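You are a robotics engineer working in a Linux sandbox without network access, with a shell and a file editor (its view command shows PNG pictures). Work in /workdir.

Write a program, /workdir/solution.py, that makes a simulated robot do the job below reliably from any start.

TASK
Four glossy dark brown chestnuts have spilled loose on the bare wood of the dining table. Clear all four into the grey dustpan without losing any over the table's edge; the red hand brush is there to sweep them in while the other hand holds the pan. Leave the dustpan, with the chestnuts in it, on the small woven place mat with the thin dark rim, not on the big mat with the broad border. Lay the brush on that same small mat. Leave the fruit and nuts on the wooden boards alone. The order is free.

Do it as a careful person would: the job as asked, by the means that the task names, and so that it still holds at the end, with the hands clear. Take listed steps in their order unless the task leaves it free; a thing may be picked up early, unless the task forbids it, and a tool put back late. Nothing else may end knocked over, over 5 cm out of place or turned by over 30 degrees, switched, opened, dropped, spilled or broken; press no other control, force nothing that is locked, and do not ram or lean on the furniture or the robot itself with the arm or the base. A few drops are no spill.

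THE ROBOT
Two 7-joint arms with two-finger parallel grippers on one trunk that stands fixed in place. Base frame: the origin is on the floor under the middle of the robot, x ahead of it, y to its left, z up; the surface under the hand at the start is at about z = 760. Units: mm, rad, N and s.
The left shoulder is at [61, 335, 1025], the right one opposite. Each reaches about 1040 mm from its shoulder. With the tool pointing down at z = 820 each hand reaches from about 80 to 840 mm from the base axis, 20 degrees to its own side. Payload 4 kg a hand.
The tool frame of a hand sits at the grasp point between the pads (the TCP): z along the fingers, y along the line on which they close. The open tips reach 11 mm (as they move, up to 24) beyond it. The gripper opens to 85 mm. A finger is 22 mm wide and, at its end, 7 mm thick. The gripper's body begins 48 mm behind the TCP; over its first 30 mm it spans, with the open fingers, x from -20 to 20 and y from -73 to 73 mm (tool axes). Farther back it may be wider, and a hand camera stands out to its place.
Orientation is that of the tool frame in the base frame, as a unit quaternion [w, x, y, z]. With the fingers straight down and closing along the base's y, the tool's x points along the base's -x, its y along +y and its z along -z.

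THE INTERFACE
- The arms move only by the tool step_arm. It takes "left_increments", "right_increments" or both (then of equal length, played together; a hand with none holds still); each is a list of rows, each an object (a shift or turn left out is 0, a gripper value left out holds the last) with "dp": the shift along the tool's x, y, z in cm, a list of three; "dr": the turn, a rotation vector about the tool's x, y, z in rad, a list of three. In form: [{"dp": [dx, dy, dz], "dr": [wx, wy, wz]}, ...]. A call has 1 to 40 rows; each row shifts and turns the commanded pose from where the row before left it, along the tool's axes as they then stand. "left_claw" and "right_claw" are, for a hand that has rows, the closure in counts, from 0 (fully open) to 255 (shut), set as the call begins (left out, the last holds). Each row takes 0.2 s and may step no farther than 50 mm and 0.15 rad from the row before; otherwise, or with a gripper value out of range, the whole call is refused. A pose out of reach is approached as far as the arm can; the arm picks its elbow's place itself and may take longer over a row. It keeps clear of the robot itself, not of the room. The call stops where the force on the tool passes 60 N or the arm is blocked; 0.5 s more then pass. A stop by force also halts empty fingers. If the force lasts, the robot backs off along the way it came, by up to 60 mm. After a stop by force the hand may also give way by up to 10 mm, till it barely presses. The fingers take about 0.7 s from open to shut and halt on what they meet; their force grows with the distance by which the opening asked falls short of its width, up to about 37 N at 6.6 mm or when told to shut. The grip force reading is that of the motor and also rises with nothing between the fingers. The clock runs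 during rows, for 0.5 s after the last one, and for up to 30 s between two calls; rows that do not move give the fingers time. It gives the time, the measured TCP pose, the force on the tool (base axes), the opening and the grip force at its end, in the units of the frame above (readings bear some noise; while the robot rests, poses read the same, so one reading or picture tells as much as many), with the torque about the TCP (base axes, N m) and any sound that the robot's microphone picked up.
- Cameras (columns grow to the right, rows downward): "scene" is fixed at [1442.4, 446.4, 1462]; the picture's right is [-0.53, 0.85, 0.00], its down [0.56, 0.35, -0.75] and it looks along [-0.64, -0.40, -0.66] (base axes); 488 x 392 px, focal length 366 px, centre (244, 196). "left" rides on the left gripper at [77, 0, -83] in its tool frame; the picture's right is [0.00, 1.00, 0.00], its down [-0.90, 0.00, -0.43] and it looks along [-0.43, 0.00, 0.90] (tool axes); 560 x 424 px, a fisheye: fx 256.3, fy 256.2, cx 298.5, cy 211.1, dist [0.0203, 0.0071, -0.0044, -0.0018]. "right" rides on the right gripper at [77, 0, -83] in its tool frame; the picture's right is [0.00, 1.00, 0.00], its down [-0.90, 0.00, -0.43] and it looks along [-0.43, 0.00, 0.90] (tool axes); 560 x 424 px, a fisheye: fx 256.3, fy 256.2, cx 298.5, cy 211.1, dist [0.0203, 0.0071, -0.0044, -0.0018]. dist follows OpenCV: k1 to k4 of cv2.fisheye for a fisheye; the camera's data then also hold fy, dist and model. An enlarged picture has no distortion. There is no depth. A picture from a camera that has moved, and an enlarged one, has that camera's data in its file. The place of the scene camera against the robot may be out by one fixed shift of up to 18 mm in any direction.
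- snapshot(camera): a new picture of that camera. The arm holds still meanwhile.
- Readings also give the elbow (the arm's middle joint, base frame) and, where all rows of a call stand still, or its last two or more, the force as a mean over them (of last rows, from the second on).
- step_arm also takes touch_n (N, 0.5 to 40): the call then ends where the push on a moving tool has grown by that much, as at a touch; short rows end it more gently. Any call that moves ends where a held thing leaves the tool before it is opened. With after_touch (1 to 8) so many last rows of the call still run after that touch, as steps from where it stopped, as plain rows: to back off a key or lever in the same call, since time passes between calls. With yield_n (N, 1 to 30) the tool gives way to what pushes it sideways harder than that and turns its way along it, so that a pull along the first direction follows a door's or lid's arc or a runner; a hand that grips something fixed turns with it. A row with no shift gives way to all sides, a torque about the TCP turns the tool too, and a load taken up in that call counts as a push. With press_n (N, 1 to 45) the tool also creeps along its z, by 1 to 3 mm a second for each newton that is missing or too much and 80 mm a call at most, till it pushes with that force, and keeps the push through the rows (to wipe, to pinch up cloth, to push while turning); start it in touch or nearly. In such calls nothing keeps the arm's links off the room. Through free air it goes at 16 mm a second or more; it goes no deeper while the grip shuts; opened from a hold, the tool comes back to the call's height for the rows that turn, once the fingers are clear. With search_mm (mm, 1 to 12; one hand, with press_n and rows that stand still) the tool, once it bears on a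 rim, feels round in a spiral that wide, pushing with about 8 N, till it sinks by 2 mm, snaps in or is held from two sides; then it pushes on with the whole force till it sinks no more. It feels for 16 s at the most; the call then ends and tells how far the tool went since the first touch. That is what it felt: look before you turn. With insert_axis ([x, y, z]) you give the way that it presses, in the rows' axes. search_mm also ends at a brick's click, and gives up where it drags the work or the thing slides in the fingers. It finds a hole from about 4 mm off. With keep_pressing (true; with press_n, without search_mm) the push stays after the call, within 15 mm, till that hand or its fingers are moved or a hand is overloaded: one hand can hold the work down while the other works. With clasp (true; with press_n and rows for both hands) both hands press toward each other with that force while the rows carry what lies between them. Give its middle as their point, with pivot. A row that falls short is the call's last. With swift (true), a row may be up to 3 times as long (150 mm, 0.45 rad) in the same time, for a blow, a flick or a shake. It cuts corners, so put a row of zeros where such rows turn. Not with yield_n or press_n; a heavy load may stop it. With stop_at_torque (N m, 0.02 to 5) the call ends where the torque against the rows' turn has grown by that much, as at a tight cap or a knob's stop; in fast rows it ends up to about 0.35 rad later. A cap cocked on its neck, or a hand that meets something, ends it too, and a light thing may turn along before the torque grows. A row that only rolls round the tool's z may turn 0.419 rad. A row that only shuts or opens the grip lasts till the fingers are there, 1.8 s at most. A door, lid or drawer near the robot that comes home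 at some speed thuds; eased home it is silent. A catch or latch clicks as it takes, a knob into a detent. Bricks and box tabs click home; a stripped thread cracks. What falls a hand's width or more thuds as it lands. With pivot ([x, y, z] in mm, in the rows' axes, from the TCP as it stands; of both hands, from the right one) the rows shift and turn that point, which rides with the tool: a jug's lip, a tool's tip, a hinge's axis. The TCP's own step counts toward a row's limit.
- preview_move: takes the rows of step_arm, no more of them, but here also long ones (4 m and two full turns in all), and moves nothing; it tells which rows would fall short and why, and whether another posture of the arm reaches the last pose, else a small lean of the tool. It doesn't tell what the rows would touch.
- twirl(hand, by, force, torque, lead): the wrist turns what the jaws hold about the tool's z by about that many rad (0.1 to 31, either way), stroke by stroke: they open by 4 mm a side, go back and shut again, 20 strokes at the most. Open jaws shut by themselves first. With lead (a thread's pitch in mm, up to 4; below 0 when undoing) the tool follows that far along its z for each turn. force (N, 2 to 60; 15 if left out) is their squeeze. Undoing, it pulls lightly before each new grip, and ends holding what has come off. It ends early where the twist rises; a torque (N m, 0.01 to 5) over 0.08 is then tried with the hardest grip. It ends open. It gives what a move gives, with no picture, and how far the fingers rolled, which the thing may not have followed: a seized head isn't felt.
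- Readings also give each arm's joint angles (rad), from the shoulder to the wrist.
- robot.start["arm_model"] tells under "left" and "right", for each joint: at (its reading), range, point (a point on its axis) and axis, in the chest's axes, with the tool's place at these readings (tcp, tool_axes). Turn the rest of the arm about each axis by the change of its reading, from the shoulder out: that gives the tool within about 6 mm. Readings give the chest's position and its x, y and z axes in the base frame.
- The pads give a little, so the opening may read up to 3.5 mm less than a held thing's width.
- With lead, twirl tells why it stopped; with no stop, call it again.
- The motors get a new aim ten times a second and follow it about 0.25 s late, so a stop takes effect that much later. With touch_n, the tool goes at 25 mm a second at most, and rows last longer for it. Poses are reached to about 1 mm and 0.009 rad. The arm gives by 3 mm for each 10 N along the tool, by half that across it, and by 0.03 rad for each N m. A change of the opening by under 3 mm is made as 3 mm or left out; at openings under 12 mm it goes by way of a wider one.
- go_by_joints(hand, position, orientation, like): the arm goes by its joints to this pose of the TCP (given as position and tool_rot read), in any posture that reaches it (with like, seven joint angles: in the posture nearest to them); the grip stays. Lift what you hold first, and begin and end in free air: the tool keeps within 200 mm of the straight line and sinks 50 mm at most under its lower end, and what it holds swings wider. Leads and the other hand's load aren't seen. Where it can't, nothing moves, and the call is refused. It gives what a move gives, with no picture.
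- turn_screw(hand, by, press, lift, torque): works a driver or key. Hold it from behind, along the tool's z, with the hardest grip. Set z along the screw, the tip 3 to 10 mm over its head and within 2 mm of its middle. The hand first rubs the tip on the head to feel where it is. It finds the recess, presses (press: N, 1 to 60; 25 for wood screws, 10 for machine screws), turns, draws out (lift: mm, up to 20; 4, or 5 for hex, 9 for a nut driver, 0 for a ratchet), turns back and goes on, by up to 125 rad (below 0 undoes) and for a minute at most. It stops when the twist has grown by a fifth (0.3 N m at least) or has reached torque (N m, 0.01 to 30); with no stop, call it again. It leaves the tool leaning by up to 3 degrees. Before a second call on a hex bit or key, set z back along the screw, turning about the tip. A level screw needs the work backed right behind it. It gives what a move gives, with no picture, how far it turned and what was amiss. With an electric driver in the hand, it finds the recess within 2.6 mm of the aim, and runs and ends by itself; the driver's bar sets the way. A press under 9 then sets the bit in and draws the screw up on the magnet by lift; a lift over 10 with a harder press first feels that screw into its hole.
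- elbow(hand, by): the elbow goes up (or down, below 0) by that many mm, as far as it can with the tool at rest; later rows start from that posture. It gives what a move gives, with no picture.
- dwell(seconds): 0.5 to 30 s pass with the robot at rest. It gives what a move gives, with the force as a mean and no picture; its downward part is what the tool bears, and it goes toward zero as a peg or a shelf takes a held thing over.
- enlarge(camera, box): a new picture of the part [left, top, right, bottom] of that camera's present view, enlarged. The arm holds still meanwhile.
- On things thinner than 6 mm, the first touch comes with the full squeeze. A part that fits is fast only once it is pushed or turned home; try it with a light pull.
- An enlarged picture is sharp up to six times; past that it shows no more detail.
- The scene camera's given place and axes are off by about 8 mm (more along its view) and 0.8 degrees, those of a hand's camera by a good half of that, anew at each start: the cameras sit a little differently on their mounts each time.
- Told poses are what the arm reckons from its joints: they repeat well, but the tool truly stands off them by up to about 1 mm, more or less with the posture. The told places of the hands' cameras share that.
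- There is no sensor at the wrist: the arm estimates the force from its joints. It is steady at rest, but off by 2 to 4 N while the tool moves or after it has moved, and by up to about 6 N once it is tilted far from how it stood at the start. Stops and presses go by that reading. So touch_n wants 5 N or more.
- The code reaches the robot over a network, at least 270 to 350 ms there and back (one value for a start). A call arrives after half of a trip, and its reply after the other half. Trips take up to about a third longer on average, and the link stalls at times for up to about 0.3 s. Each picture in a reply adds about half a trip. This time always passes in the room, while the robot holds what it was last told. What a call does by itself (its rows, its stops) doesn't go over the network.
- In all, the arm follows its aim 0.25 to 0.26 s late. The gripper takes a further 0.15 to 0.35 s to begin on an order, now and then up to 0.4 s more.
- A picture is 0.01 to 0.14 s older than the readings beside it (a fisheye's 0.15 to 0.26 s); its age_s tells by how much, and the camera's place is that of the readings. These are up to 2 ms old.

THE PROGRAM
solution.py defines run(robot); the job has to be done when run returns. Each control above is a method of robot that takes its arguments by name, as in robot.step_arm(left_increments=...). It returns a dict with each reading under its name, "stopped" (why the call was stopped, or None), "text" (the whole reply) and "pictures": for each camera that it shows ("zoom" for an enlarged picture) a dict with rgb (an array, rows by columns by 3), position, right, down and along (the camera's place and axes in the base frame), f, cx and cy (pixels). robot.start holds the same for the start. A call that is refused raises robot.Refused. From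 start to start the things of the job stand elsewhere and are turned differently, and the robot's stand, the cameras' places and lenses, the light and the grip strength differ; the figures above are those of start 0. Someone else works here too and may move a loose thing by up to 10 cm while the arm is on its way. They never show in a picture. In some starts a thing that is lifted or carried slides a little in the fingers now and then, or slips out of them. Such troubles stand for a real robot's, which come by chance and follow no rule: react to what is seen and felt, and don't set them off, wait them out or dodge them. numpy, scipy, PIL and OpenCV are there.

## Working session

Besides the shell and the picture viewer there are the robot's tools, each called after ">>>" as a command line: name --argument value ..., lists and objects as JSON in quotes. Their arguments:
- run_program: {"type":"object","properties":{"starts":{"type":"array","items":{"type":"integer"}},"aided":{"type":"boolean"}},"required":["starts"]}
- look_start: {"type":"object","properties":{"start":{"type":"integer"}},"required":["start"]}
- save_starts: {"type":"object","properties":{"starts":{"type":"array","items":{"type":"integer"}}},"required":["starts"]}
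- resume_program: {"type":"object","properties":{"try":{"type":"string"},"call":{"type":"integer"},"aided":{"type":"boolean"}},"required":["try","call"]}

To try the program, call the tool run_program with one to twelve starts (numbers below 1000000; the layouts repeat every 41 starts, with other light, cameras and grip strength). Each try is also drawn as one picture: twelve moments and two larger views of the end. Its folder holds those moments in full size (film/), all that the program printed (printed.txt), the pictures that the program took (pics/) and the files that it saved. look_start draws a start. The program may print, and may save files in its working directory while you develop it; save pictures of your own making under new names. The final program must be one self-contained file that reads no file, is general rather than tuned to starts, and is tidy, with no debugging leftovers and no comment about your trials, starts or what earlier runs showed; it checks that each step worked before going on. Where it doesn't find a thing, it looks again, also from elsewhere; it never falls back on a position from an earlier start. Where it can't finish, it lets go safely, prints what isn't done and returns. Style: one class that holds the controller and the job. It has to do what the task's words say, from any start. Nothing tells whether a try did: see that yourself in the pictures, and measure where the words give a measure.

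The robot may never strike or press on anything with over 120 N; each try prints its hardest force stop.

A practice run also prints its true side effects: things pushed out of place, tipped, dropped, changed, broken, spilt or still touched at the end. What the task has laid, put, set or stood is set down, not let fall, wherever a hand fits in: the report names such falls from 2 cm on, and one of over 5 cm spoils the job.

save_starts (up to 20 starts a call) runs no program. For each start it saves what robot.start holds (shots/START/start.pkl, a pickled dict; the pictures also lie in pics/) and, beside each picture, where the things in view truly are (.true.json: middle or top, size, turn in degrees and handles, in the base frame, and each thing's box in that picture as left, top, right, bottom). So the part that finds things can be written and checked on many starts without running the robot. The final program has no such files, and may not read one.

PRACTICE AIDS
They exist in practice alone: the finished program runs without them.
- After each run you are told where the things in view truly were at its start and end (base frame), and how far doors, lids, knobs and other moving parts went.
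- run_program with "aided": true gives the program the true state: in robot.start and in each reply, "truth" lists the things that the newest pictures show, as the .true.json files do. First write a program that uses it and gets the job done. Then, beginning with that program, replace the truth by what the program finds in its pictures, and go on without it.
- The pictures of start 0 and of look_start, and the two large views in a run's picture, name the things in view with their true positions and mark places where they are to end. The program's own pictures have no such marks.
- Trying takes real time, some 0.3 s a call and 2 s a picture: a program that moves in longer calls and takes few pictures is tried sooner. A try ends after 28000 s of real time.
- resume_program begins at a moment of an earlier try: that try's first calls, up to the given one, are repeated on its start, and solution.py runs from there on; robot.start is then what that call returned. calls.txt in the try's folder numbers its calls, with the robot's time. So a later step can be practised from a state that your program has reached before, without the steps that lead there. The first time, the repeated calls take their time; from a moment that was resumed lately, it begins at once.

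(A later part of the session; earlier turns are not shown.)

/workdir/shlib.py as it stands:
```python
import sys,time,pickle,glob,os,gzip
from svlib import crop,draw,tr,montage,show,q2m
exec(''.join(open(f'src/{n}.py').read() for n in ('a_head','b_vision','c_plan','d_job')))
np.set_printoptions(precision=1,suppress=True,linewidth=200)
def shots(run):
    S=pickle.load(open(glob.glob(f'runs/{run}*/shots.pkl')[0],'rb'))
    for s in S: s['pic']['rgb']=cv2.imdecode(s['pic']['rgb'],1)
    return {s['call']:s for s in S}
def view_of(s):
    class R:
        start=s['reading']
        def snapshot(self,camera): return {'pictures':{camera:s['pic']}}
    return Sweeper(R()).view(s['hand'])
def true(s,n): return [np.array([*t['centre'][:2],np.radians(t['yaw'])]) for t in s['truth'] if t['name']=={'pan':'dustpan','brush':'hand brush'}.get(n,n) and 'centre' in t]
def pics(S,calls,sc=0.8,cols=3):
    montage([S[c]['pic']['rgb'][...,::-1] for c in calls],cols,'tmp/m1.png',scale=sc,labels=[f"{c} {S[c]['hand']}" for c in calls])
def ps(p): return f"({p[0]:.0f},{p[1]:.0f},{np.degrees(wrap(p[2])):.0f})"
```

```bash
cd /workdir && sed -n 520,600p src/d_job.py; cat src/z_debug.py; cat src/a_head.py
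```

```text
        self.set_fingers(hand, 22)
        try:
            self.move(hand, poses, touch_n=20)
        finally:
            self.set_fingers(hand, 55)
            position, rotation = self.pose(hand)
            self.move(hand, [(position - 60 * rotation[:, 2], rotation)], 8)

    def undone(self):
        """What the last survey shows is left to do."""
        if self.scene is None:
            return ["the things weren't found"]
        left = [f"the {name} isn't on the small mat" for name, thing in self.things.items()
                if mat_margin(self.scene, thing.look, thing.place) < 0]
        loose = max(CHESTNUTS - len(self.things["pan"].load), len(self.scene.nuts))
        return (left + [f"{loose} of the chestnuts not in the pan"] * (loose > 0)
                + ["the mat is out of its place"] * int(self.mat_shifted()))

    def work(self, idle):
        """Do what the last survey calls for; idle counts the latest rounds without a carry."""
        if self.things["brush"].look == UPTURNED:
            self.topple_brush()
            return
        drag = idle < 3 and self.mat_shifted() and plan_drag(self.scene, self.things, self.mat_home)
        if drag:
            self.drag_mat(*drag)
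            return
        for _ in range(30):
            if not len(self.scene.nuts) or not self.sweep():
                break
        for _ in range(6):
            if self.follow(plan_draw_out(self.scene, self.things)):
                legs = plan_tidy(self.scene, self.things)
                if legs is None:
                    raise RuntimeError("there is no way to the mat")
                if self.follow(legs):
                    break

    def run(self):
        idle = 0
        for _ in range(20):
            carries = self.carries
            try:
                self.survey()
                if not self.undone():
                    print("Done: the pan with the chestnuts and the brush are on the small mat.")
                    return
                self.work(idle)
            except (RuntimeError, self.robot.Refused) as trouble:
                print(f"Looking again, as {trouble}.")
            self.let_go()
            idle = idle + 1 if self.carries == carries else 0
            if idle == 6 or any(map(self.held_by, HANDS)):
                break
        print("Not done: " + "; ".join(self.undone() or ["the end wasn't checked"]) + ".")


def run(robot):
    Sweeper(robot).run()


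# ======== debug wrapper (development builds only)
import pickle, time, traceback
_log = open('log.txt', 'w'); _shots = []; _scenes = []; _times = {}; _calls = open('moves.txt', 'w')
def _ps(p): return f"({p[0]:.0f},{p[1]:.0f},{np.degrees(wrap(p[2])):.0f})"
def _gs(g): return f"{g.name}:{g.hand[0]}{tuple(int(x) for x in g.point[:2])}{'+' if abs(g.yaw)<.1 else '-' if g.yaw>3 else '>'}{g.tilt}"
def _L(s, *a): print(f"[{s.reading['time_s']:.0f} c{s.robot.n}]", *a, file=_log, flush=True)
class _Robot:
    def __init__(s, r): s.r = r; s.start = r.start; s.Refused = r.Refused; s.n = 0; s.truth = {}; s.job = None
    def __getattr__(s, k):
        def call(**a):
            t0 = time.time(); out = getattr(s.r, k)(**a); s.n += 1; _times[k] = _times.get(k, 0) + round(time.time() - t0, 1)
            if k == 'step_arm':
                h = 'left' if 'left_increments' in a else 'right'
                print(s.n, out['time_s'], f'r{time.time()-t0:.1f}', h, len(a[h+'_increments']), a.get('touch_n', ''), out[h+'_position'], 'F', out[h+'_ft_force'], out[h+'_wrist_torque'], out[h+'_finger_gap'], (out['stopped'] or '')[:50], file=_calls, flush=True)
            if out.get('stopped') and 'as much as was asked' not in out['stopped']: print(f'   c{s.n} STOP', out['stopped'], file=_log)
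            if k == 'preview_move' and 'every row' not in out['text']: print('   PREVIEW', out['text'][:260], file=_log)
            if k == 'snapshot' and a['camera'] == 'scene': _scenes.append((s.n, cv2.imencode('.jpg', out['pictures']['scene']['rgb'][..., ::-1])[1]))
            elif k == 'snapshot':
                j = s.job; pic = dict(out['pictures'][a['camera']]); pic['rgb'] = cv2.imencode('.png', pic['rgb'])[1]
                s.truth = out.get('truth') or []
                _shots.append(dict(call=s.n, hand=a['camera'], pic=pic, truth=s.truth, reading={k: v for k, v in j.reading.items() if k not in ('pictures', 'truth')},
                                   things={n: changed(t) for n, t in j.things.items()}, nuts=None if j.scene is None else j.scene.nuts.copy()))
            return out
        return call
def _state(s):
    o = ' '.join(f"{t.look}{_ps(t.place)}" for t in s.things.values())
    if s.scene is not None: o += ' nuts ' + ' '.join(f'({x:.0f},{y:.0f})' for x, y in s.scene.nuts) + ' load ' + ' '.join(f'({x:.0f},{y:.0f})' for x, y in s.things['pan'].load)
    return o
def _err(s, names):
    o = ''
    for n in names:
        for t in s.robot.truth:
            if t['name'] == {'pan': 'dustpan', 'brush': 'hand brush'}[n] and 'centre' in t:
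                T = np.array([*t['centre'][:2], np.radians(t['yaw'])]); e = to_local(T, s.things[n].place)
                o += f" E{n}({e[0]:.0f},{e[1]:.0f},{np.degrees(wrap(s.things[n].place[2]-T[2])):.1f} z{t['centre'][2]:.0f} t{t.get('tilt')})"
    T = np.array([t['centre'][:2] for t in s.robot.truth if t['name'] == 'chestnut' and 'centre' in t]).reshape(-1, 2)
    if len(T): o += ' Enuts ' + ' '.join(f'{d:.0f}' for d in nearest(s.scene.nuts, T))
    return o
def _wrap(name, before=None, after=None):
    f = getattr(Sweeper, name)
    def g(s, *a, **k):
        if before and not (name == 'follow' and not a[0]): _L(s, name, before(s, *a))
        try: r = f(s, *a, **k)
        except Exception as e:
            if not getattr(e, 'seen', 0): _L(s, 'EXC in', name, repr(e)[:300], '|', _state(s)); e.seen = 1
            raise
        if after: _L(s, name, after(s, r, *a, **k))
        return r
    setattr(Sweeper, name, g)
_wrap('survey', None, lambda s, r: _state(s) + ' mat' + _ps(s.scene.mat) + ' edge' + _ps(s.scene.edge))
_wrap('glance', None, lambda s, r, **n: f"{'ok' if r else 'CHANGED'} {_state(s).split(' nuts')[1]}" + _err(s, n))
_wrap('take', lambda s, g: _gs(g) + _ps(s.things[g.name].place))
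_wrap('carry', None, lambda s, r, t, p: t.look + ' ' + ''.join(_ps(x) for x in p[1:]) + f" j{np.round(s.reading[t.grip.hand+'_joint angles'],1)}")
_wrap('stroke', lambda s, w, t: f"{'IN' if w.inside else 'gather'} {w.taken.sum()} cost {w.cost:.0f} {_ps(w.stroke[0])}->{_ps(w.stroke[-1])}", lambda s, r, w, t: f"sag {s.things['brush'].sag:.1f}")
_wrap('follow', lambda s, legs: ''.join((l.grip.name[0].upper() if l.grip.hand == 'left' else l.grip.name[0]) + '.' * l.leave for l in legs))
_wrap('look_at', lambda s, p: np.round(p))
_wrap('lower', None, lambda s, r, t: f"{'ok' if r else 'WRONG'} sag {t.sag:.1f}")
_wrap('let_go', lambda s: '')
_wrap('work')
_wrap('drag_mat', lambda s, g, p: _ps(s.scene.mat) + _ps(s.mat_home), lambda s, r, g, p: 'done')
_wrap('release', lambda s, t: f'{t.look} sag {t.sag:.0f}')
_wrap('topple_brush', lambda s: '', lambda s, r: 'done')
_moved = mat_moved
def mat_moved(a, b):
    r = _moved(a, b); d = way_between(a.place, b.place)
    if d > 6: print(f'   MAT {r} {d:.0f} ' + ' '.join(f'{100*on_rim(x.rim, y.place).mean():.0f}' for x, y in ((a, a), (a, b), (b, b), (b, a))), file=_log)
    return r
_plans = []
def _keep(f):
    def g(scene, things, *a):
        t0 = time.time(); state = (f.__name__, changed(scene, field=np.int8(np.clip(scene.field[:34], -5, 120)), refused=list(scene.refused)), {n: changed(t) for n, t in things.items()})
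        r = f(scene, things, *a); _plans.append(state)
        if r is None or time.time() - t0 > 20: print(f'   {f.__name__} #{len(_plans)-1} {"NONE" if r is None else ""} {time.time()-t0:.0f}s', file=_log, flush=True)
        return r
    return g
plan_sweep, plan_tidy = _keep(plan_sweep), _keep(plan_tidy)
def run(robot):
    r = _Robot(robot); r.job = Sweeper(r); t0 = time.time()
    try: r.job.run()
    except Exception: traceback.print_exc(file=_log); print(traceback.format_exc()[-600:])
    finally:
        pickle.dump(_shots, open('shots.pkl', 'wb')); pickle.dump(_scenes, open('scenes.pkl', 'wb'))
        import gzip; pickle.dump(_plans, gzip.open('plans.pkl.gz', 'wb'))
        _L(r.job, f'END real {time.time()-t0:.0f}s pictures {len(_shots)} mem {__import__("resource").getrusage(0).ru_maxrss//1024} ' + ' '.join(f'{k} {v:.0f}' for k, v in _times.items()))
"""Sweep four chestnuts into the dustpan, then leave pan and brush on the small mat.

Lengths are in mm and angles in rad. A thing's place is (x, y, yaw) in the base frame.
In a thing's own frame x points from the handle to the lip or head, and z is the
height above the table.
"""
import contextlib
import itertools
import re
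from types import SimpleNamespace

import cv2
import numpy as np
from scipy import ndimage, sparse
from scipy.sparse.csgraph import dijkstra
from scipy.spatial import cKDTree
from scipy.spatial.transform import Rotation

TABLE = 760.0
HANDS = ("left", "right")
CHESTNUTS = 4
NUT_RADIUS = 17.0
MAT_SIZE = np.array([550.0, 370.0])
MAT_HEIGHT = 3.0
WOOD_HUE = 0.41
PAN_LIP, PAN_BACK, PAN_SIDE = 171.5, -43.0, 122.5
PAN_SAFE = 104.0       # a chestnut nearer to the lip than this is not yet in the pan

# The top view: a grid on the table's plane, rows along x and columns along y.
CELL = 2.5
COARSE = 10.0
ORIGIN = np.array([0.0, -1300.0])
SHAPE = (560, 1040)
GRID = ORIGIN + CELL * np.moveaxis(np.indices(SHAPE), 0, -1).astype(np.float32)
COARSE_GRID = GRID[::4, ::4]


# ---------------------------------------------------------------- geometry

def turn(vector):
    return Rotation.from_rotvec(vector).as_matrix()


def wrap(angle):
    return (angle + np.pi) % (2 * np.pi) - np.pi


def heading(yaw):
    return np.stack([np.cos(yaw), np.sin(yaw)], -1)


def length(vectors):
    return np.linalg.norm(vectors, axis=-1)


def nearest(points, others):
    """How far each point is from the nearest of the others, seen from above."""
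    return length(points[..., None, :2] - others[:, :2]).min(-1, initial=1e4)


def to_base(places, points):
    """Points (m, 2 or more) of a thing's frame, for places (..., 3), as (..., m, 2 or more)."""
    places, points = np.asarray(places, float), np.asarray(points, float)
    c, s = np.cos(places[..., 2:]), np.sin(places[..., 2:])
    out = np.broadcast_to(points, places.shape[:-1] + points.shape).copy()
    out[..., 0] = places[..., :1] + c * points[:, 0] - s * points[:, 1]
    out[..., 1] = places[..., 1:2] + s * points[:, 0] + c * points[:, 1]
    return out


def to_local(place, points):
    """Base points (..., 2) in the frame of a place; the two broadcast."""
    place = np.asarray(place, float)
    d = np.asarray(points, float)[..., :2] - place[..., :2]
    c, s = np.cos(place[..., 2]), np.sin(place[..., 2])
    return np.stack([c * d[..., 0] + s * d[..., 1], c * d[..., 1] - s * d[..., 0]], -1)


def box(x0, x1, half, z0, z1, rise=0.0):
    """Corners of a bar along x whose x0 end stands higher by rise."""
    return np.array([(x, y, z + rise * (x == x0)) for x in (x0, x1) for y in (-half, half)
                     for z in (z0, z1)], float)


def mirrored(points):
    points = np.array(points, float)
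    other = points.copy()
    other[:, 1] *= -1
    return np.concatenate([points, other])


def on_side(points, side):
    """The standing brush's points after it has toppled; side is where its bristles point."""
    return np.stack([points[:, 0], side * (39 - points[:, 2]), 18 + side * points[:, 1]], -1)


def on_back(points):
    """The standing brush's points after it has rolled onto its back."""
    return np.stack([points[:, 0], -points[:, 1], 68.5 - 0.054 * points[:, 0] - points[:, 2]], -1)


def cell_of(points, cell=CELL):
    return (np.asarray(points)[..., :2] - ORIGIN) / cell


def sample(grid, points, cell=CELL):
    """The grid's values at base points; beyond it, those of its border."""
    index = np.rint(cell_of(points, cell)).astype(int)
    return grid[..., np.clip(index[..., 0], 0, grid.shape[-2] - 1),
                np.clip(index[..., 1], 0, grid.shape[-1] - 1)]


def fill(grid, points, value, cell=CELL, corner=0):
    """Paint the convex hull of base points into a grid."""
    corners = np.rint((cell_of(points, cell) - corner)[:, ::-1] * 16).astype(np.int32)
    cv2.fillConvexPoly(grid, cv2.convexHull(corners), value, shift=4)


def ramp(value, low, high):
    return np.clip((value - low) / (high - low), 0, 1)


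def disc(radius):
    return cv2.getStructuringElement(cv2.MORPH_ELLIPSE, (2 * radius + 1, 2 * radius + 1))


# What the cameras see of the things: convex parts, back to front, each with its colour.
PAN_RIM = mirrored([(PAN_LIP, PAN_SIDE, 2), (0, PAN_SIDE, 52), (PAN_BACK, PAN_SIDE, 55)])
PAN_FOOT = mirrored([(PAN_LIP, PAN_SIDE, 0), (PAN_BACK, PAN_SIDE, 0)])
PAN_HANDLE = box(-170, -38, 11, 34, 50, rise=14)
BRUSH_PARTS = [("straw", box(-16, 136, 19, 0, 48)),
               ("red", mirrored([(x, y, z) for x, y in ((-21, 16), (100, 16), (141, 11))
                                 for z in (51, 61)])),
               ("red", box(-137, -10, 9.5, 53, 66, rise=8))]
MAT_RIM = (MAT_SIZE / 2 - 4) * np.concatenate([np.linspace(a, b, 60) for a, b in (
    ((-1, -1), (1, -1)), ((1, -1), (1, 1)), ((1, 1), (-1, 1)), ((-1, 1), (-1, -1)))])
UPTURNED = "brush, bristles up"
LOOKS = {
    "pan": [("shaded", np.concatenate([PAN_RIM, PAN_FOOT])), ("grey", PAN_RIM),
            ("grey", PAN_HANDLE)],
    "walls": [("grey", np.array([(PAN_LIP, y, 0), (0, y, 52), (PAN_BACK, y, 55), (PAN_BACK, y, 0)]))
              for y in (-PAN_SIDE, PAN_SIDE)] + [("grey", box(PAN_BACK, PAN_BACK, PAN_SIDE, 0, 55)),
                                                 ("grey", PAN_HANDLE)],
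    "chestnut": [("brown", box(-14, 14, 14, 0, 19))],
    "mat": [("woven", box(-275, 275, 185, 0, 3))],
    "brush": BRUSH_PARTS,
    "brush, bristles left": [(c, on_side(p, 1)) for c, p in BRUSH_PARTS],
    "brush, bristles right": [(c, on_side(p, -1)) for c, p in BRUSH_PARTS],
    UPTURNED: [(c, on_back(p)) for c, p in BRUSH_PARTS[::-1]],
}
```

```bash
cd /workdir && cat src/b_vision.py
```

```text
# ---------------------------------------------------------------- vision

def lens_curve(picture, angle):
    k, square = picture["dist"], angle * angle
    return angle * (1 + square * (k[0] + square * (k[1] + square * (k[2] + square * k[3]))))


def project(picture, points):
    offset = (points - picture["position"]).astype(np.float32)
    x, y, z = (offset @ np.float32(picture[axis]) for axis in ("right", "down", "along"))
    if "dist" in picture:
        radius = np.hypot(x, y) + 1e-6
        scale = lens_curve(picture, np.minimum(np.arctan2(radius, z), 1.5)) / radius
    else:
        scale = 1 / np.maximum(z, 1e-3)
    return (np.float32(picture["cx"] + picture["f"] * scale * x),
            np.float32(picture["cy"] + picture.get("fy", picture["f"]) * scale * y))


def pixel_rays(picture, step):
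    """Unit rays through every step-th pixel, and their angles off the camera's axis."""
    rows, columns = picture["rgb"].shape[:2]
    v, u = np.mgrid[0:rows:step, 0:columns:step] + (step - 1) / 2
    x, y = (u - picture["cx"]) / picture["f"], (v - picture["cy"]) / picture["f"]
    radius = np.hypot(x, y) + 1e-9
    if "dist" in picture:
        angles = np.linspace(0, 1.5, 150)
        angle = np.interp(radius, lens_curve(picture, angles), angles)
    else:
        angle = np.arctan(radius)
    side = np.sin(angle) / radius
    axes = np.array([picture[axis] for axis in ("right", "down", "along")])
    return np.stack([x * side, y * side, np.cos(angle)], -1) @ axes, angle


def behind_fingers(rays, eye, gap):
    """Which rays of a hand camera, all in the tool's frame, meet its own gripper."""
    half, tip = gap / 2, 24 - 13 * (gap / 85) ** 2
    hidden = np.zeros(rays.shape[:2], bool)
    for x in (17, 0, -14):
        reach = (x - eye[0]) / np.minimum(rays[..., 0], -1e-3)
        y, back = np.abs(eye[1] + reach * rays[..., 1]), tip - eye[2] - reach * rays[..., 2]
        window = (y < half - 10 - 0.55 * np.maximum(back - 32, 0)) & (back < tip + 40)
        hidden |= (back > -5) & (y < half + 18 + 0.75 * back) & ~window
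    return hidden


def behind_balls(rays, eye, balls):
    hidden = np.zeros(rays.shape[:2], bool)
    for *centre, radius in balls:
        offset = np.array(centre) - eye
        hidden |= rays @ offset > np.sqrt(max(offset @ offset - radius ** 2, 0))
    return hidden


def tint(rgb):
    """Hue (0 yellow, 1 red; a sheen leaves it as it is) and depth of a warm colour."""
    red, green, blue = np.moveaxis(rgb, -1, 0)
    return (red - green) / np.maximum(red - blue, 4), (red - blue) / red


def make_view(picture, arm_balls, tool=None):
    """A picture laid onto the table's plane, as maps of how well each colour fits.

    Its weight is 0 where the robot or the picture's border hides the table.
    """
    eye = np.asarray(picture["position"], float)
    rgb = cv2.GaussianBlur(np.float32(picture["rgb"]), (0, 0), 0.7) + 5
    rays, angle = pixel_rays(picture, 2)
    hidden = behind_balls(rays, eye, arm_balls) | (angle > 1.02) | (rays[..., 2] > -0.3)
    if tool is not None:
        position, rotation, gap = tool
        hidden |= behind_fingers(rays @ rotation, (eye - position) @ rotation, gap)
    clear = cv2.resize(np.float32(~hidden), rgb.shape[1::-1])

    hue, depth = tint(rgb)
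    wood = rgb[(clear > 0.99) & (depth > 0.55) & (hue > 0.28) & (hue < 0.54)]
    red, green, blue = np.median(wood, 0) if len(wood) > 3000 else (137, 100, 47)
    rgb[..., 0] *= np.clip((green - WOOD_HUE * blue) / (1 - WOOD_HUE) / red, 0.87, 1.13)

    u, v = project(picture, np.dstack([GRID, np.full(SHAPE, TABLE, np.float32)]))
    seen = cv2.remap(clear, u, v, cv2.INTER_LINEAR) > 0.99
    top = cv2.remap(rgb, u, v, cv2.INTER_LINEAR, borderMode=cv2.BORDER_REPLICATE)
    hue, depth = tint(top)
    light = np.log(top[..., 1] / np.float32(green))
    glare = ramp(top[..., 1], 150, 200) * ramp(depth, 0.45, 0.3)
    steep = (eye[2] - TABLE) / np.hypot(length(GRID - np.float32(eye[:2])), eye[2] - TABLE)
    maps = dict(
        weight=seen * steep ** 2 * (1 - 0.9 * glare), hue=hue, depth=depth, light=light,
        red=ramp(hue, 0.74, 0.84) * ramp(depth, 0.3, 0.5),
        straw=ramp(hue, 0.3, 0.2) * ramp(depth, 0.17, 0.24),
        grey=ramp(depth, 0.22, 0.1) * ramp(light, -1.35, -1.05),
        brown=(ramp(hue, 0.5, 0.58) * ramp(hue, 0.85, 0.77) * ramp(depth, 0.15, 0.3)
               * ramp(light, 0.1, -0.3)))
    return SimpleNamespace(eye=eye, **{name: np.float16(layer) for name, layer in maps.items()})


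def widened(view):
    """A view with its maps, which are kept at half precision, fit for filtering."""
    return SimpleNamespace(**{name: np.float32(layer) for name, layer in vars(view).items()})


def cast(view, points):
    """Where points (x, y, height above the table) appear on the table's plane."""
    height = view.eye[2] - TABLE
    scale = height / np.maximum(height - points[..., 2:3], 15)
    return view.eye[:2] + (points[..., :2] - view.eye[:2]) * scale


def raised(view, layer, height, cell=CELL):
    """One of a view's maps as it falls on the plane that far above the table."""
    scale = (view.eye[2] - TABLE) / (view.eye[2] - TABLE - height)
    row, column = cell_of(view.eye) * (1 - scale)
    step = scale * cell / CELL
    size = (int(SHAPE[1] * CELL / cell), int(SHAPE[0] * CELL / cell))
    return cv2.warpAffine(layer, np.array([[step, 0, column], [0, step, row]]), size,
                          flags=cv2.INTER_LINEAR | cv2.WARP_INVERSE_MAP)


def agreement(views, parts, place):
    """How well the views show a thing's parts at a place, and the most that they could."""
    total = most = 0.0
    placed = [to_base(place, points) for _, points in parts]
    for view in views:
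        outlines = [cast(view, points) for points in placed]
        cells = cell_of(np.concatenate(outlines))
        low = np.clip(np.floor(cells.min(0)).astype(int), 0, SHAPE)
        high = np.clip(np.ceil(cells.max(0)).astype(int) + 1, 0, SHAPE)
        window = np.s_[low[0]:high[0], low[1]:high[1]]
        if not view.weight[window].any():
            continue
        labels = np.zeros(high - low, np.uint8)
        for number, outline in enumerate(outlines, 1):
            fill(labels, outline, number, corner=low)
        for number, (colour, _) in enumerate(parts, 1):
            inside = labels == number
            weight = np.float32(view.weight[window][inside])
            if colour == "shaded":
                total += weight @ view.grey[window][inside]
            elif colour == "straw":
                total += 0.3 * weight @ view.straw[window][inside]
            else:
                total += weight @ (2 * getattr(view, colour)[window][inside] - 1)
                most += weight.sum()
    return total, most


def climb(value, start, steps, last):
    """Pattern search for the highest value, down to that share of the first steps."""
    best, top = np.array(start, float), value(start)
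    moves = np.concatenate([steps, -np.asarray(steps)])
    share = 1.0
    while share >= last:
        improved = False
        for move in moves:
            trial = best + move * share
            result = value(trial)
            if result > top:
                best, top, improved = trial, result, True
        share *= 1.0 if improved else 0.5
    return best, top


def refine(views, look, place, step=12.0):
    """Fit a thing's outline to the views, beginning at a place.

    The cameras sit a little off their marks, so each view may then shift it slightly.
    """
    parts = LOOKS[look]
    views = sorted(views, key=lambda view: -agreement([view], parts, place)[1])[:5]
    along, across = heading(place[2]), heading(place[2] + np.pi / 2)
    steps = np.array([(*along, 0), (*across, 0), (0, 0, 1 / 130),
                      (*across * 0.6, 1 / 130), (*across * -0.6, 1 / 130)])
    joint, _ = climb(lambda p: agreement(views, parts, p)[0], place, step * steps, 0.7 / step)
    fits = []
    for view in views:
        stiffness = agreement([view], parts, joint)[1] / 30 ** 2
        own, _ = climb(lambda p: agreement([view], parts, p)[0]
                       - stiffness * length(p[:2] - joint[:2]) ** 2, joint, 4 * steps[:2], 0.25)
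        fits.append((*own, *agreement([view], parts, own)))
    fits = np.array(fits)
    total, most = fits[:, 3:].sum(0)
    return SimpleNamespace(look=look, place=np.average(fits[:, :3], 0, fits[:, 4] + 1e-6),
                           total=total, seen=most * CELL ** 2, quality=total / max(most, 1e-6))


def best_matches(layer, cell, stencil, yaws, count):
    """The places where a stencil (a function of local x and y) fits a map best."""
    half = int(360 / cell)
    offsets = cell * (np.moveaxis(np.indices((2 * half + 1,) * 2), 0, -1) - half)
    found = []
    for yaw in yaws:
        kernel = np.float32(stencil(*np.moveaxis(to_local((0, 0, yaw), offsets), -1, 0)))
        response = cv2.filter2D(layer, -1, kernel, borderType=cv2.BORDER_CONSTANT)
        index = np.unravel_index(response.argmax(), response.shape)
        found.append((response[index], np.array([*(ORIGIN + cell * np.array(index)), yaw])))
    chosen = []
    for _, place in sorted(found, key=lambda item: -item[0]):
        if all(length(place[:2] - other[:2]) > 100 or abs(wrap(place[2] - other[2])) > 0.7
               for other in chosen):
            chosen.append(place)
    return chosen[:count]


def find_thing(views, name):
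    """Search the whole table for the pan or the brush; None if it doesn't show."""
    def pan(x, y):
        body = (np.abs(x - 64) < 107) & (np.abs(y) < 122)
        near = (np.abs(x - 64) < 150) & (np.abs(y) < 165)
        return np.where(body | ((np.abs(x + 105) < 65) & (np.abs(y) < 12)), 1.0, -0.7 * near)

    def brush(x, y):
        return np.where((np.abs(x) < 142) & (np.abs(y) < 16), 1.0,
                        -0.5 * ((np.abs(x) < 170) & (np.abs(y) < 45)))

    fits = []
    for look in (look for look in LOOKS if look.startswith(name)):
        colour, height, stencil = (("grey", 20, pan) if name == "pan" else
                                   ("red", 62 if look == "brush" else 25, brush))
        layer = sum(raised(view, cv2.blur(getattr(view, colour) * view.weight, (3, 3)), height, 7.5)
                    for view in map(widened, views))
        for place in best_matches(layer, 7.5, stencil, np.arange(36) * np.pi / 18, 4):
            fits.append(refine(views, look, place, 24.0))
    best = max(fits, key=lambda fit: fit.total)
    return best if best.quality > 0.4 and best.seen > 1500 else None


def grooves(view, radius):
    """How much darker than its surroundings each cell is, in lines up to that radius."""
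    return cv2.morphologyEx(cv2.GaussianBlur(view.light, (0, 0), 1.0), cv2.MORPH_BLACKHAT,
                            disc(radius))


def blurs(layer):
    return [cv2.GaussianBlur(np.float32(layer), (0, 0), sigma) for sigma in (6, 2.5, 1)]


def on_rim(layer, place):
    """A map's mean along each side of the mat."""
    cells = cell_of(to_base(place, MAT_RIM)).T
    return ndimage.map_coordinates(layer, cells, order=1).reshape(4, -1).mean(1)


def fit_rim(rims, place):
    """Fit the mat's rim to ever sharper maps, beginning at a place."""
    for rim in rims:
        place, _ = climb(lambda p: on_rim(rim, p).sum(), place, np.diag([8, 8, 0.03]), 0.05)
    return place


def find_mat(views):
    """The place of the small mat, by its size and its thin dark rim; None if it doesn't show."""
    def stencil(x, y):
        beyond = np.maximum(np.abs(x) - MAT_SIZE[0] / 2, np.abs(y) - MAT_SIZE[1] / 2)
        return np.where(beyond < 0, 1.0, -1.5 * (beyond < 35))

    weight, woven, rim = 0.05, 0, 0
    for view in map(widened, views):
        weight += view.weight
        hue, depth = cv2.blur(view.hue, (5, 5)), cv2.blur(view.depth, (5, 5))
        streaks = cv2.blur(np.abs(view.light - cv2.blur(view.light, (5, 5))), (9, 9))
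        woven += view.weight * (ramp(depth, 0.58, 0.48) * ramp(depth, 0.15, 0.25)
                                * ramp(hue, 0.6, 0.52) * ramp(streaks, 0.01, 0.03))
        rim += view.weight * ramp(grooves(view, 4), 0.1, 0.5) * ramp(view.depth, 0.5, 0.3)
    woven, rims, fits = np.float32(woven / weight), blurs(rim / weight), []
    coarse = raised(views[0], cv2.blur(woven, (4, 4)), 0, 10.0)
    for place in best_matches(coarse, 10.0, stencil, np.arange(36) * np.pi / 36, 4):
        place = fit_rim(rims, place)
        inside = sample(woven, to_base(place, 0.7 * MAT_RIM)).mean()
        fits.append((np.sort(on_rim(rims[-1], place))[1:].mean() * min(inside, 0.5), place))
    value, place = max(fits, key=lambda fit: fit[0])
    return place if value > 0.06 else None


def sight_mat(picture, place):
    """The mat's rim map and place in a picture of the fixed camera, near where it is known."""
    view = widened(make_view(picture, []))
    dull = ramp(view.depth, 0.66, 0.5) * (view.weight > 0)
    rims = blurs(ramp(grooves(view, 5), 0.08, 0.4) * dull)
    fits = [fit_rim(rims, place + shift)
            for shift in itertools.product((-55, 0, 55), (-55, 0, 55), (-0.15, 0, 0.15))]
    return SimpleNamespace(rim=rims[-1], place=max(fits, key=lambda p: on_rim(rims[-1], p).sum()))


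def mat_moved(before, now):
    """Whether two sights of the mat differ, each fitting its own picture clearly better."""
    return way_between(before.place, now.place) > 15 and all(
        on_rim(own.rim, own.place).mean() > 1.3 * on_rim(own.rim, other.place).mean() + 0.02
        for own, other in ((before, now), (now, before)))


def find_edge(views):
    """The table's near edge, as a place on it whose x points onto the table.

    The floor shows beyond it, in places; on its other side there is none.
    """
    floor = wood = 0
    for view in views:
        brush = cv2.dilate(np.uint8(view.red > 0.5), disc(2)) > 0
        weight = np.float32(view.weight) * (view.weight > 0.25) * (view.depth > 0.3) * ~brush
        floor += weight * (view.hue > 0.56)
        wood += weight * (view.hue > 0.3) * (view.hue < 0.5)
    seen = (floor > 0) & (length(GRID) < 1100)
    points, votes = GRID[seen], (floor / (floor + wood + 0.05))[seen]
    step = np.repeat([-4, 0, 1], [24, 1, 24])

    def best_line(yaw):
        bands = np.clip(np.rint(points @ heading(yaw) / CELL), 0, 500).astype(int)
        response = np.convolve(np.bincount(bands, votes, 501), step, "same")[80:400]
        return response.max(), (80 + response.argmax()) * CELL

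    yaw = max(np.arange(-1.4, 1.41, 0.03), key=lambda a: best_line(a)[0])
    yaw = max(yaw + np.arange(-0.04, 0.041, 0.004), key=lambda a: best_line(a)[0])
    return np.array([*(best_line(yaw)[1] * heading(yaw)), yaw])


def outline_of(view, things, margin):
    """Where things, given as (look, place), hide the table in a view."""
    mask = np.zeros(SHAPE, np.uint8)
    for look, place in things:
        for _, points in LOOKS[look]:
            fill(mask, cast(view, to_base(place, points)), 1)
    return cv2.dilate(mask, disc(round(margin / CELL))) > 0


def nut_maps(views, hiders):
    """How much each cell looks like a chestnut's middle, and how well it is seen."""
    radius = CELL * length(np.moveaxis(np.indices((29, 29)), 0, -1) - 14)
    core, ring = (np.float32(m / m.sum()) for m in (radius < 13, (radius > 22) & (radius < 33)))
    total, support = np.zeros(SHAPE, np.float32), np.zeros(SHAPE, np.float32)
    for view in map(widened, views):
        shown = ~outline_of(view, hiders, 3)
        weight = cv2.erode(raised(view, view.weight * shown, 11), disc(4))
        odd = np.maximum(ramp(view.hue, 0.48, 0.56) * ramp(view.depth, 0.15, 0.3),
                         ramp(view.light, -0.7, -1.1)) * shown * (view.weight > 0)
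        score = (cv2.filter2D(raised(view, view.brown, 11), -1, core)
                 - cv2.filter2D(raised(view, odd, 11), -1, ring))
        total += weight * (cv2.dilate(score, disc(2)) * 0.8 + score * 0.2)
        support += weight
    return total / (support + 0.1), support


def peaks(layer, least, count):
    """The highest peaks of a map as rows of x, y and height, a chestnut's width apart."""
    layer, found = layer.copy(), []
    while len(found) < count and layer.max() > least:
        row, column = np.unravel_index(layer.argmax(), SHAPE)
        found.append((*GRID[row, column], layer[row, column]))
        cv2.circle(layer, (int(column), int(row)), round(26 / CELL), 0, -1)
    return np.reshape(found, (-1, 3))


def in_pan(pan, points):
    x, y = np.moveaxis(to_local(pan, points), -1, 0)
    return (x > PAN_BACK) & (x < PAN_SAFE) & (np.abs(y) < PAN_SIDE)


def find_chestnuts(views, edge, pan, brush):
    """What looks like a chestnut, as rows of x, y and score, and the maps that tell so.

    The inside of the pan counts as unseen unless most of its floor shows.
    """
    score, support = nut_maps(views, [("walls", pan), (brush.look, brush.place)])
    inside = in_pan(pan, GRID)
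    score[((to_local(edge, GRID)[..., 0] < 5) | (length(GRID) > 1150)) & ~inside] = 0
    found = peaks(score, 0.25, 16)
    floor = (np.abs(to_local(pan, GRID) - (65, 0)) < (45, 85)).all(-1)
    if (support[floor] > 0.12).mean() > 0.9:
        return found, score, support
    return found[~in_pan(pan, found)], score, support * ~inside


def find_heights(views, edge, things):
    """How high other things stand around the table, on the coarse grid.

    Space is free where a view looks through it onto bare wood, the floor or one of the things.
    """
    levels = np.arange(0, 201, 20)
    free = np.zeros((len(levels),) + COARSE_GRID.shape[:2], bool)
    inside = to_local(edge, GRID)[..., 0]
    for view in map(widened, views):
        wood = ((view.hue > 0.32) & (view.hue < 0.56) & (view.depth > 0.3) & (view.depth < 0.8)
                & (view.light > -0.9))
        floor = (view.hue > 0.52) & (view.depth > 0.2)
        bare = (wood & (inside > -15)) | (floor & (inside < 15)) | outline_of(view, things, 15)
        bare = cv2.morphologyEx(np.uint8(bare), cv2.MORPH_CLOSE, disc(2)) * (view.weight > 0.12)
        bare = np.float32(cv2.erode(bare, disc(2)))
        free |= np.array([raised(view, bare, level, COARSE) > 0.5 for level in levels])
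    standing = np.logical_and.accumulate(~free).sum(0) * 20.0
    beside = np.where(free[:6].all(0), 0.0, 110.0)
    heights = np.float32(np.where(inside[::4, ::4] > 0, standing, beside))
    return ndimage.grey_opening(heights, 2)
```

```bash
cd /workdir && cat runs/047_start20537/log.txt | head -120; python3 -c "
from shlib import *
S=shots('047_start20537')
print([(c,S[c]['hand']) for c in S])
pics(S,[174,181,189,225],0.9,2)
"
```

```text
[36 c19] survey pan(1008,-223,164) brush(793,22,-180) nuts (578,-198) (725,-135) (720,-398) (558,-120) load  mat(814,229,0) edge(492,3,0)
[36 c19] follow p.pB.B
[53 c20] take pan:r(20, 121)-0.75(1008,-223,164)
[61 c24] glance ok  (578,-198) (725,-135) (720,-398) (558,-120) load 
[69 c28] glance ok  (578,-198) (725,-135) (720,-398) (558,-120) load 
[80 c31] carry pan (650,-350,-180)(625,-375,-165)(625,-450,-120)(600,-475,-120) j[-1.   1.6 -1.5  0.9  0.8  1.3  1.3]
[83 c33] lower ok sag 2.2
[83 c33] release pan sag 2
[90 c36] take pan:r(-85, 0)+0.75(600,-474,-121)
[104 c40] glance ok  (578,-198) (725,-135) (720,-398) (558,-120) load 
[112 c44] glance ok  (578,-198) (725,-135) (720,-398) (558,-120) load 
[122 c47] carry pan (575,-650,-30)(550,-650,-15)(550,-575,30)(560,-558,45) j[-0.4  1.2  1.1  1.6  1.6 -1.7 -0.5]
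[126 c49] lower ok sag 0.8
[126 c49] take brush:l(30, 0)-0.4(793,22,-180)
[135 c53] glance ok  (725,-135) (720,-398) (578,-198) (558,-120) load 
[143 c57] glance ok  (725,-135) (720,-398) (578,-198) (558,-120) load 
[160 c72] carry brush (725,150,-150)(675,200,-90) j[ 0.6  1.1  0.6  0.8 -0.2  1.4 -1.8]
[170 c76] lower WRONG sag 10.0
[170 c76] EXC in follow RuntimeError('the brush has slid in the fingers or is on something') | pan(560,-558,45) brush(676,200,-90) nuts (725,-135) (720,-398) (578,-198) (558,-120) (676,175) load 
[170 c76] let_go 
[186 c91] carry brush (625,200,-90)(625,250,-105)(700,300,-180) j[ 0.   0.7 -0.1  1.6  0.2  0.4 -0.2]
[192 c93] lower ok sag 9.3
[192 c93] release brush sag 9
[201 c97] release pan sag 1
[238 c119] survey pan(562,-564,46) brush(703,299,-180) nuts (575,-198) (558,-120) (722,-135) (720,-398) load  mat(814,229,0) edge(490,1,0)
[238 c119] follow pB.B
[250 c120] take pan:r(-85, 0)+0.75(562,-564,46)
[260 c124] glance ok  (720,-398) (575,-198) (722,-135) (558,-120) load 
[268 c128] glance ok  (575,-198) (720,-398) (722,-135) (558,-120) load 
[272 c131] carry pan (562,-564,46) j[-1.2  1.  -0.4  1.5 -0.6  0.9  2.1]
[276 c133] lower ok sag 0.3
[276 c133] take brush:l(30, 0)-0(703,299,-180)
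[283 c137] glance ok  (558,-120) (575,-198) (722,-135) (720,-398) load 
[291 c141] glance ok  (558,-120) (575,-198) (722,-135) (720,-398) load 
[310 c158] carry brush (650,0,-90) j[ 0.6  1.1  0.3  0.7 -0.3  1.4 -2. ]
[320 c162] lower ok sag 6.3
[320 c162] release brush sag 6
[328 c166] take brush:l(-54, 0)+0.7(651,-0,-90)
[343 c170] glance ok  (552,-122) (575,-198) (720,-138) (720,-398) load 
[352 c174] glance ok  (552,-122) (720,-138) (575,-198) (720,-398) load 
[359 c177] carry brush (650,-150,-75)(716,-320,-44) j[ 0.9  1.2  0.4  0.9 -0.7  0.5  0.4]
[364 c179] lower ok sag -0.7
[364 c181] glance ok  (715,-395) (575,-198) (552,-122) (720,-138) load 
[364 c181] stroke IN 1 cost 199 (716,-320,-44)->(587,-453,-44)
[380 c187] carry brush (677,-361,-44) j[ 1.   1.2  0.5  0.8 -0.6  0.5  0.2]
[380 c187] stroke sag -0.7
[380 c189] EXC in glance RuntimeError('the brush has shifted in the fingers') | pan(561,-564,46) brush(678,-361,-44) nuts (575,-198) (552,-122) (720,-138) load (67,8)
[380 c189] let_go 
[385 c191] lower ok sag -0.9
[385 c191] release brush sag -1
[393 c194] release pan sag 0
[429 c216] survey pan(566,-568,46) brush(680,-361,-44) nuts (575,-198) (722,-138) (558,-120) load (83,6) mat(814,229,0) edge(490,1,0)
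[429 c216] follow Bp
[447 c217] take brush:l(-54, 0)+0.7(680,-361,-44)
[455 c221] glance ok  (575,-198) (722,-138) (558,-120) load (79,9)
[464 c225] EXC in glance RuntimeError('the brush has shifted in the fingers') | pan(566,-568,46) brush(679,-364,-45) nuts (575,-198) (722,-138) (558,-120) load (79,9)
[464 c225] let_go 
[464 c225] release brush sag 0
[501 c247] look_at [480. 140.]
[517 c250] survey pan(565,-568,46) brush(684,-364,-43) nuts (575,-198) (560,-118) (722,-138) load (85,5) mat(814,229,0) edge(490,1,0)
[517 c250] follow Bp
[517 c250] take brush:l(-54, 0)+0.7(684,-364,-43)
[533 c254] glance ok  (575,-198) (560,-118) (722,-138) load (80,7)
[541 c258] EXC in glance RuntimeError('the brush has shifted in the fingers') | pan(565,-568,46) brush(679,-364,-44) nuts (575,-198) (560,-118) (722,-138) load (80,7)
[541 c258] let_go 
[541 c258] release brush sag 0
[575 c280] survey pan(566,-568,46) brush(681,-359,-44) nuts (575,-198) (722,-138) (558,-122) load (83,4) mat(814,229,0) edge(490,3,0)
[575 c280] follow Bp
[594 c281] take brush:l(-54, 0)+0.7(681,-359,-44)
[603 c285] glance ok  (575,-198) (722,-138) (558,-122) load (79,8)
[611 c289] EXC in glance RuntimeError('the brush has shifted in the fingers') | pan(566,-568,46) brush(680,-366,-45) nuts (575,-198) (722,-138) (558,-122) load (79,8)
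[611 c289] let_go 
[611 c289] release brush sag 0
[647 c311] look_at [480. 140.]
[664 c314] survey pan(566,-568,46) brush(683,-363,-43) nuts (575,-198) (558,-118) (722,-138) load (81,6) mat(814,229,0) edge(490,1,0)
[664 c314] follow Bp
[664 c314] take brush:l(-54, 0)+0.7(683,-363,-43)
[678 c318] glance ok  (575,-198) (558,-118) (722,-138) load (80,8)
[687 c322] EXC in glance RuntimeError('the brush has shifted in the fingers') | pan(566,-568,46) brush(681,-366,-44) nuts (575,-198) (558,-118) (722,-138) load (80,8)
[687 c322] let_go 
[687 c322] release brush sag 0
[723 c344] look_at [480. 140.]
[740 c347] survey pan(566,-568,46) brush(684,-364,-43) nuts (575,-198) (558,-118) (722,-138) load (81,7) mat(814,229,0) edge(490,1,0)
[740 c347] follow Bp
[740 c347] take brush:l(-54, 0)+0.7(684,-364,-43)
[754 c351] glance ok  (575,-198) (558,-118) (722,-138) load (79,9)
[762 c355] EXC in glance RuntimeError('the brush has shifted in the fingers') | pan(566,-568,46) brush(679,-366,-44) nuts (575,-198) (558,-118) (722,-138) load (79,9)
[762 c355] let_go 
[762 c355] release brush sag 0
[798 c377] survey pan(565,-568,46) brush(680,-357,-45) nuts (575,-198) (722,-138) (558,-120) load (83,4) mat(814,229,0) edge(492,1,0)
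[798 c377] follow Bp
[816 c378] take brush:l(-54, 0)+0.7(680,-357,-45)
[825 c382] glance ok  (575,-198) (722,-138) (558,-120) load (80,8)
[834 c386] EXC in glance RuntimeError('the brush has shifted in the fingers') | pan(565,-568,46) brush(681,-366,-45) nuts (575,-198) (722,-138) (558,-120) load (80,8)
[834 c386] let_go 
[834 c386] release brush sag 0
[841 c389] END real 2164s pictures 127 mem 412 go_by_joints 627 snapshot 234 step_arm 1166 preview_move 15
[(3, 'left'), (4, 'right'), (6, 'left'), (7, 'right'), (9, 'left'), (10, 'right'), (12, 'left'), (13, 'right'), (15, 'left'), (16, 'right'), (18, 'left'), (19, 'right'), (24, 'right'), (28, 'right'), (40, 'right'), (44, 'right'), (53, 'left'), (57, 'left'), (103, 'left'), (104, 'right'), (106, 'left'), (107, 'right'), (109, 'left'), (110, 'right'), (112, 'left'), (113, 'right'), (115, 'left'), (116, 'right'), (118, 'left'), (119, 'right'), (124, 'right'), (128, 'right'), (137, 'left'), (141, 'left'), (170, 'left'), (174, 'left'), (180, 'right'), (181, 'left'), (188, 'right'), (189, 'left'), (200, 'left'), (201, 'right'), (203, 'left'), (204, 'right'), (206, 'left'), (207, 'right'), (209, 'left'), (210, 'right'), (212, 'left'), (213, 'right'), (215, 'left'), (216, 'right'), (221, 'left'), (225, 'left'), (231, 'left'), (232, 'right'), (234, 'left'), (235, 'right'), (237, 'left'), (238, 'right'), (240, 'left'), (241, 'right'), (243, 'left'), (244, 'right'), (246, 'left'), (247, 'right'), (250, 'left'), (254, 'left'), (258, 'left'), (264, 'left'), (265, 'right'), (267, 'left'), (268, 'right'), (270, 'left'), (271, 'right'), (273, 'left'), (274, 'right'), (276, 'left'), (277, 'right'), (279, 'left'), (280, 'right'), (285, 'left'), (289, 'left'), (295, 'left'), (296, 'right'), (298, 'left'), (299, 'right'), (301, 'left'), (302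, 'right'), (304, 'left'), (305, 'right'), (307, 'left'), (308, 'right'), (310, 'left'), (311, 'right'), (314, 'left'), (318, 'left'), (322, 'left'), (328, 'left'), (329, 'right'), (331, 'left'), (332, 'right'), (334, 'left'), (335, 'right'), (337, 'left'), (338, 'right'), (340, 'left'), (341, 'right'), (343, 'left'), (344, 'right'), (347, 'left'), (351, 'left'), (355, 'left'), (361, 'left'), (362, 'right'), (364, 'left'), (365, 'right'), (367, 'left'), (368, 'right'), (370, 'left'), (371, 'right'), (373, 'left'), (374, 'right'), (376, 'left'), (377, 'right'), (382, 'left'), (386, 'left')]
```

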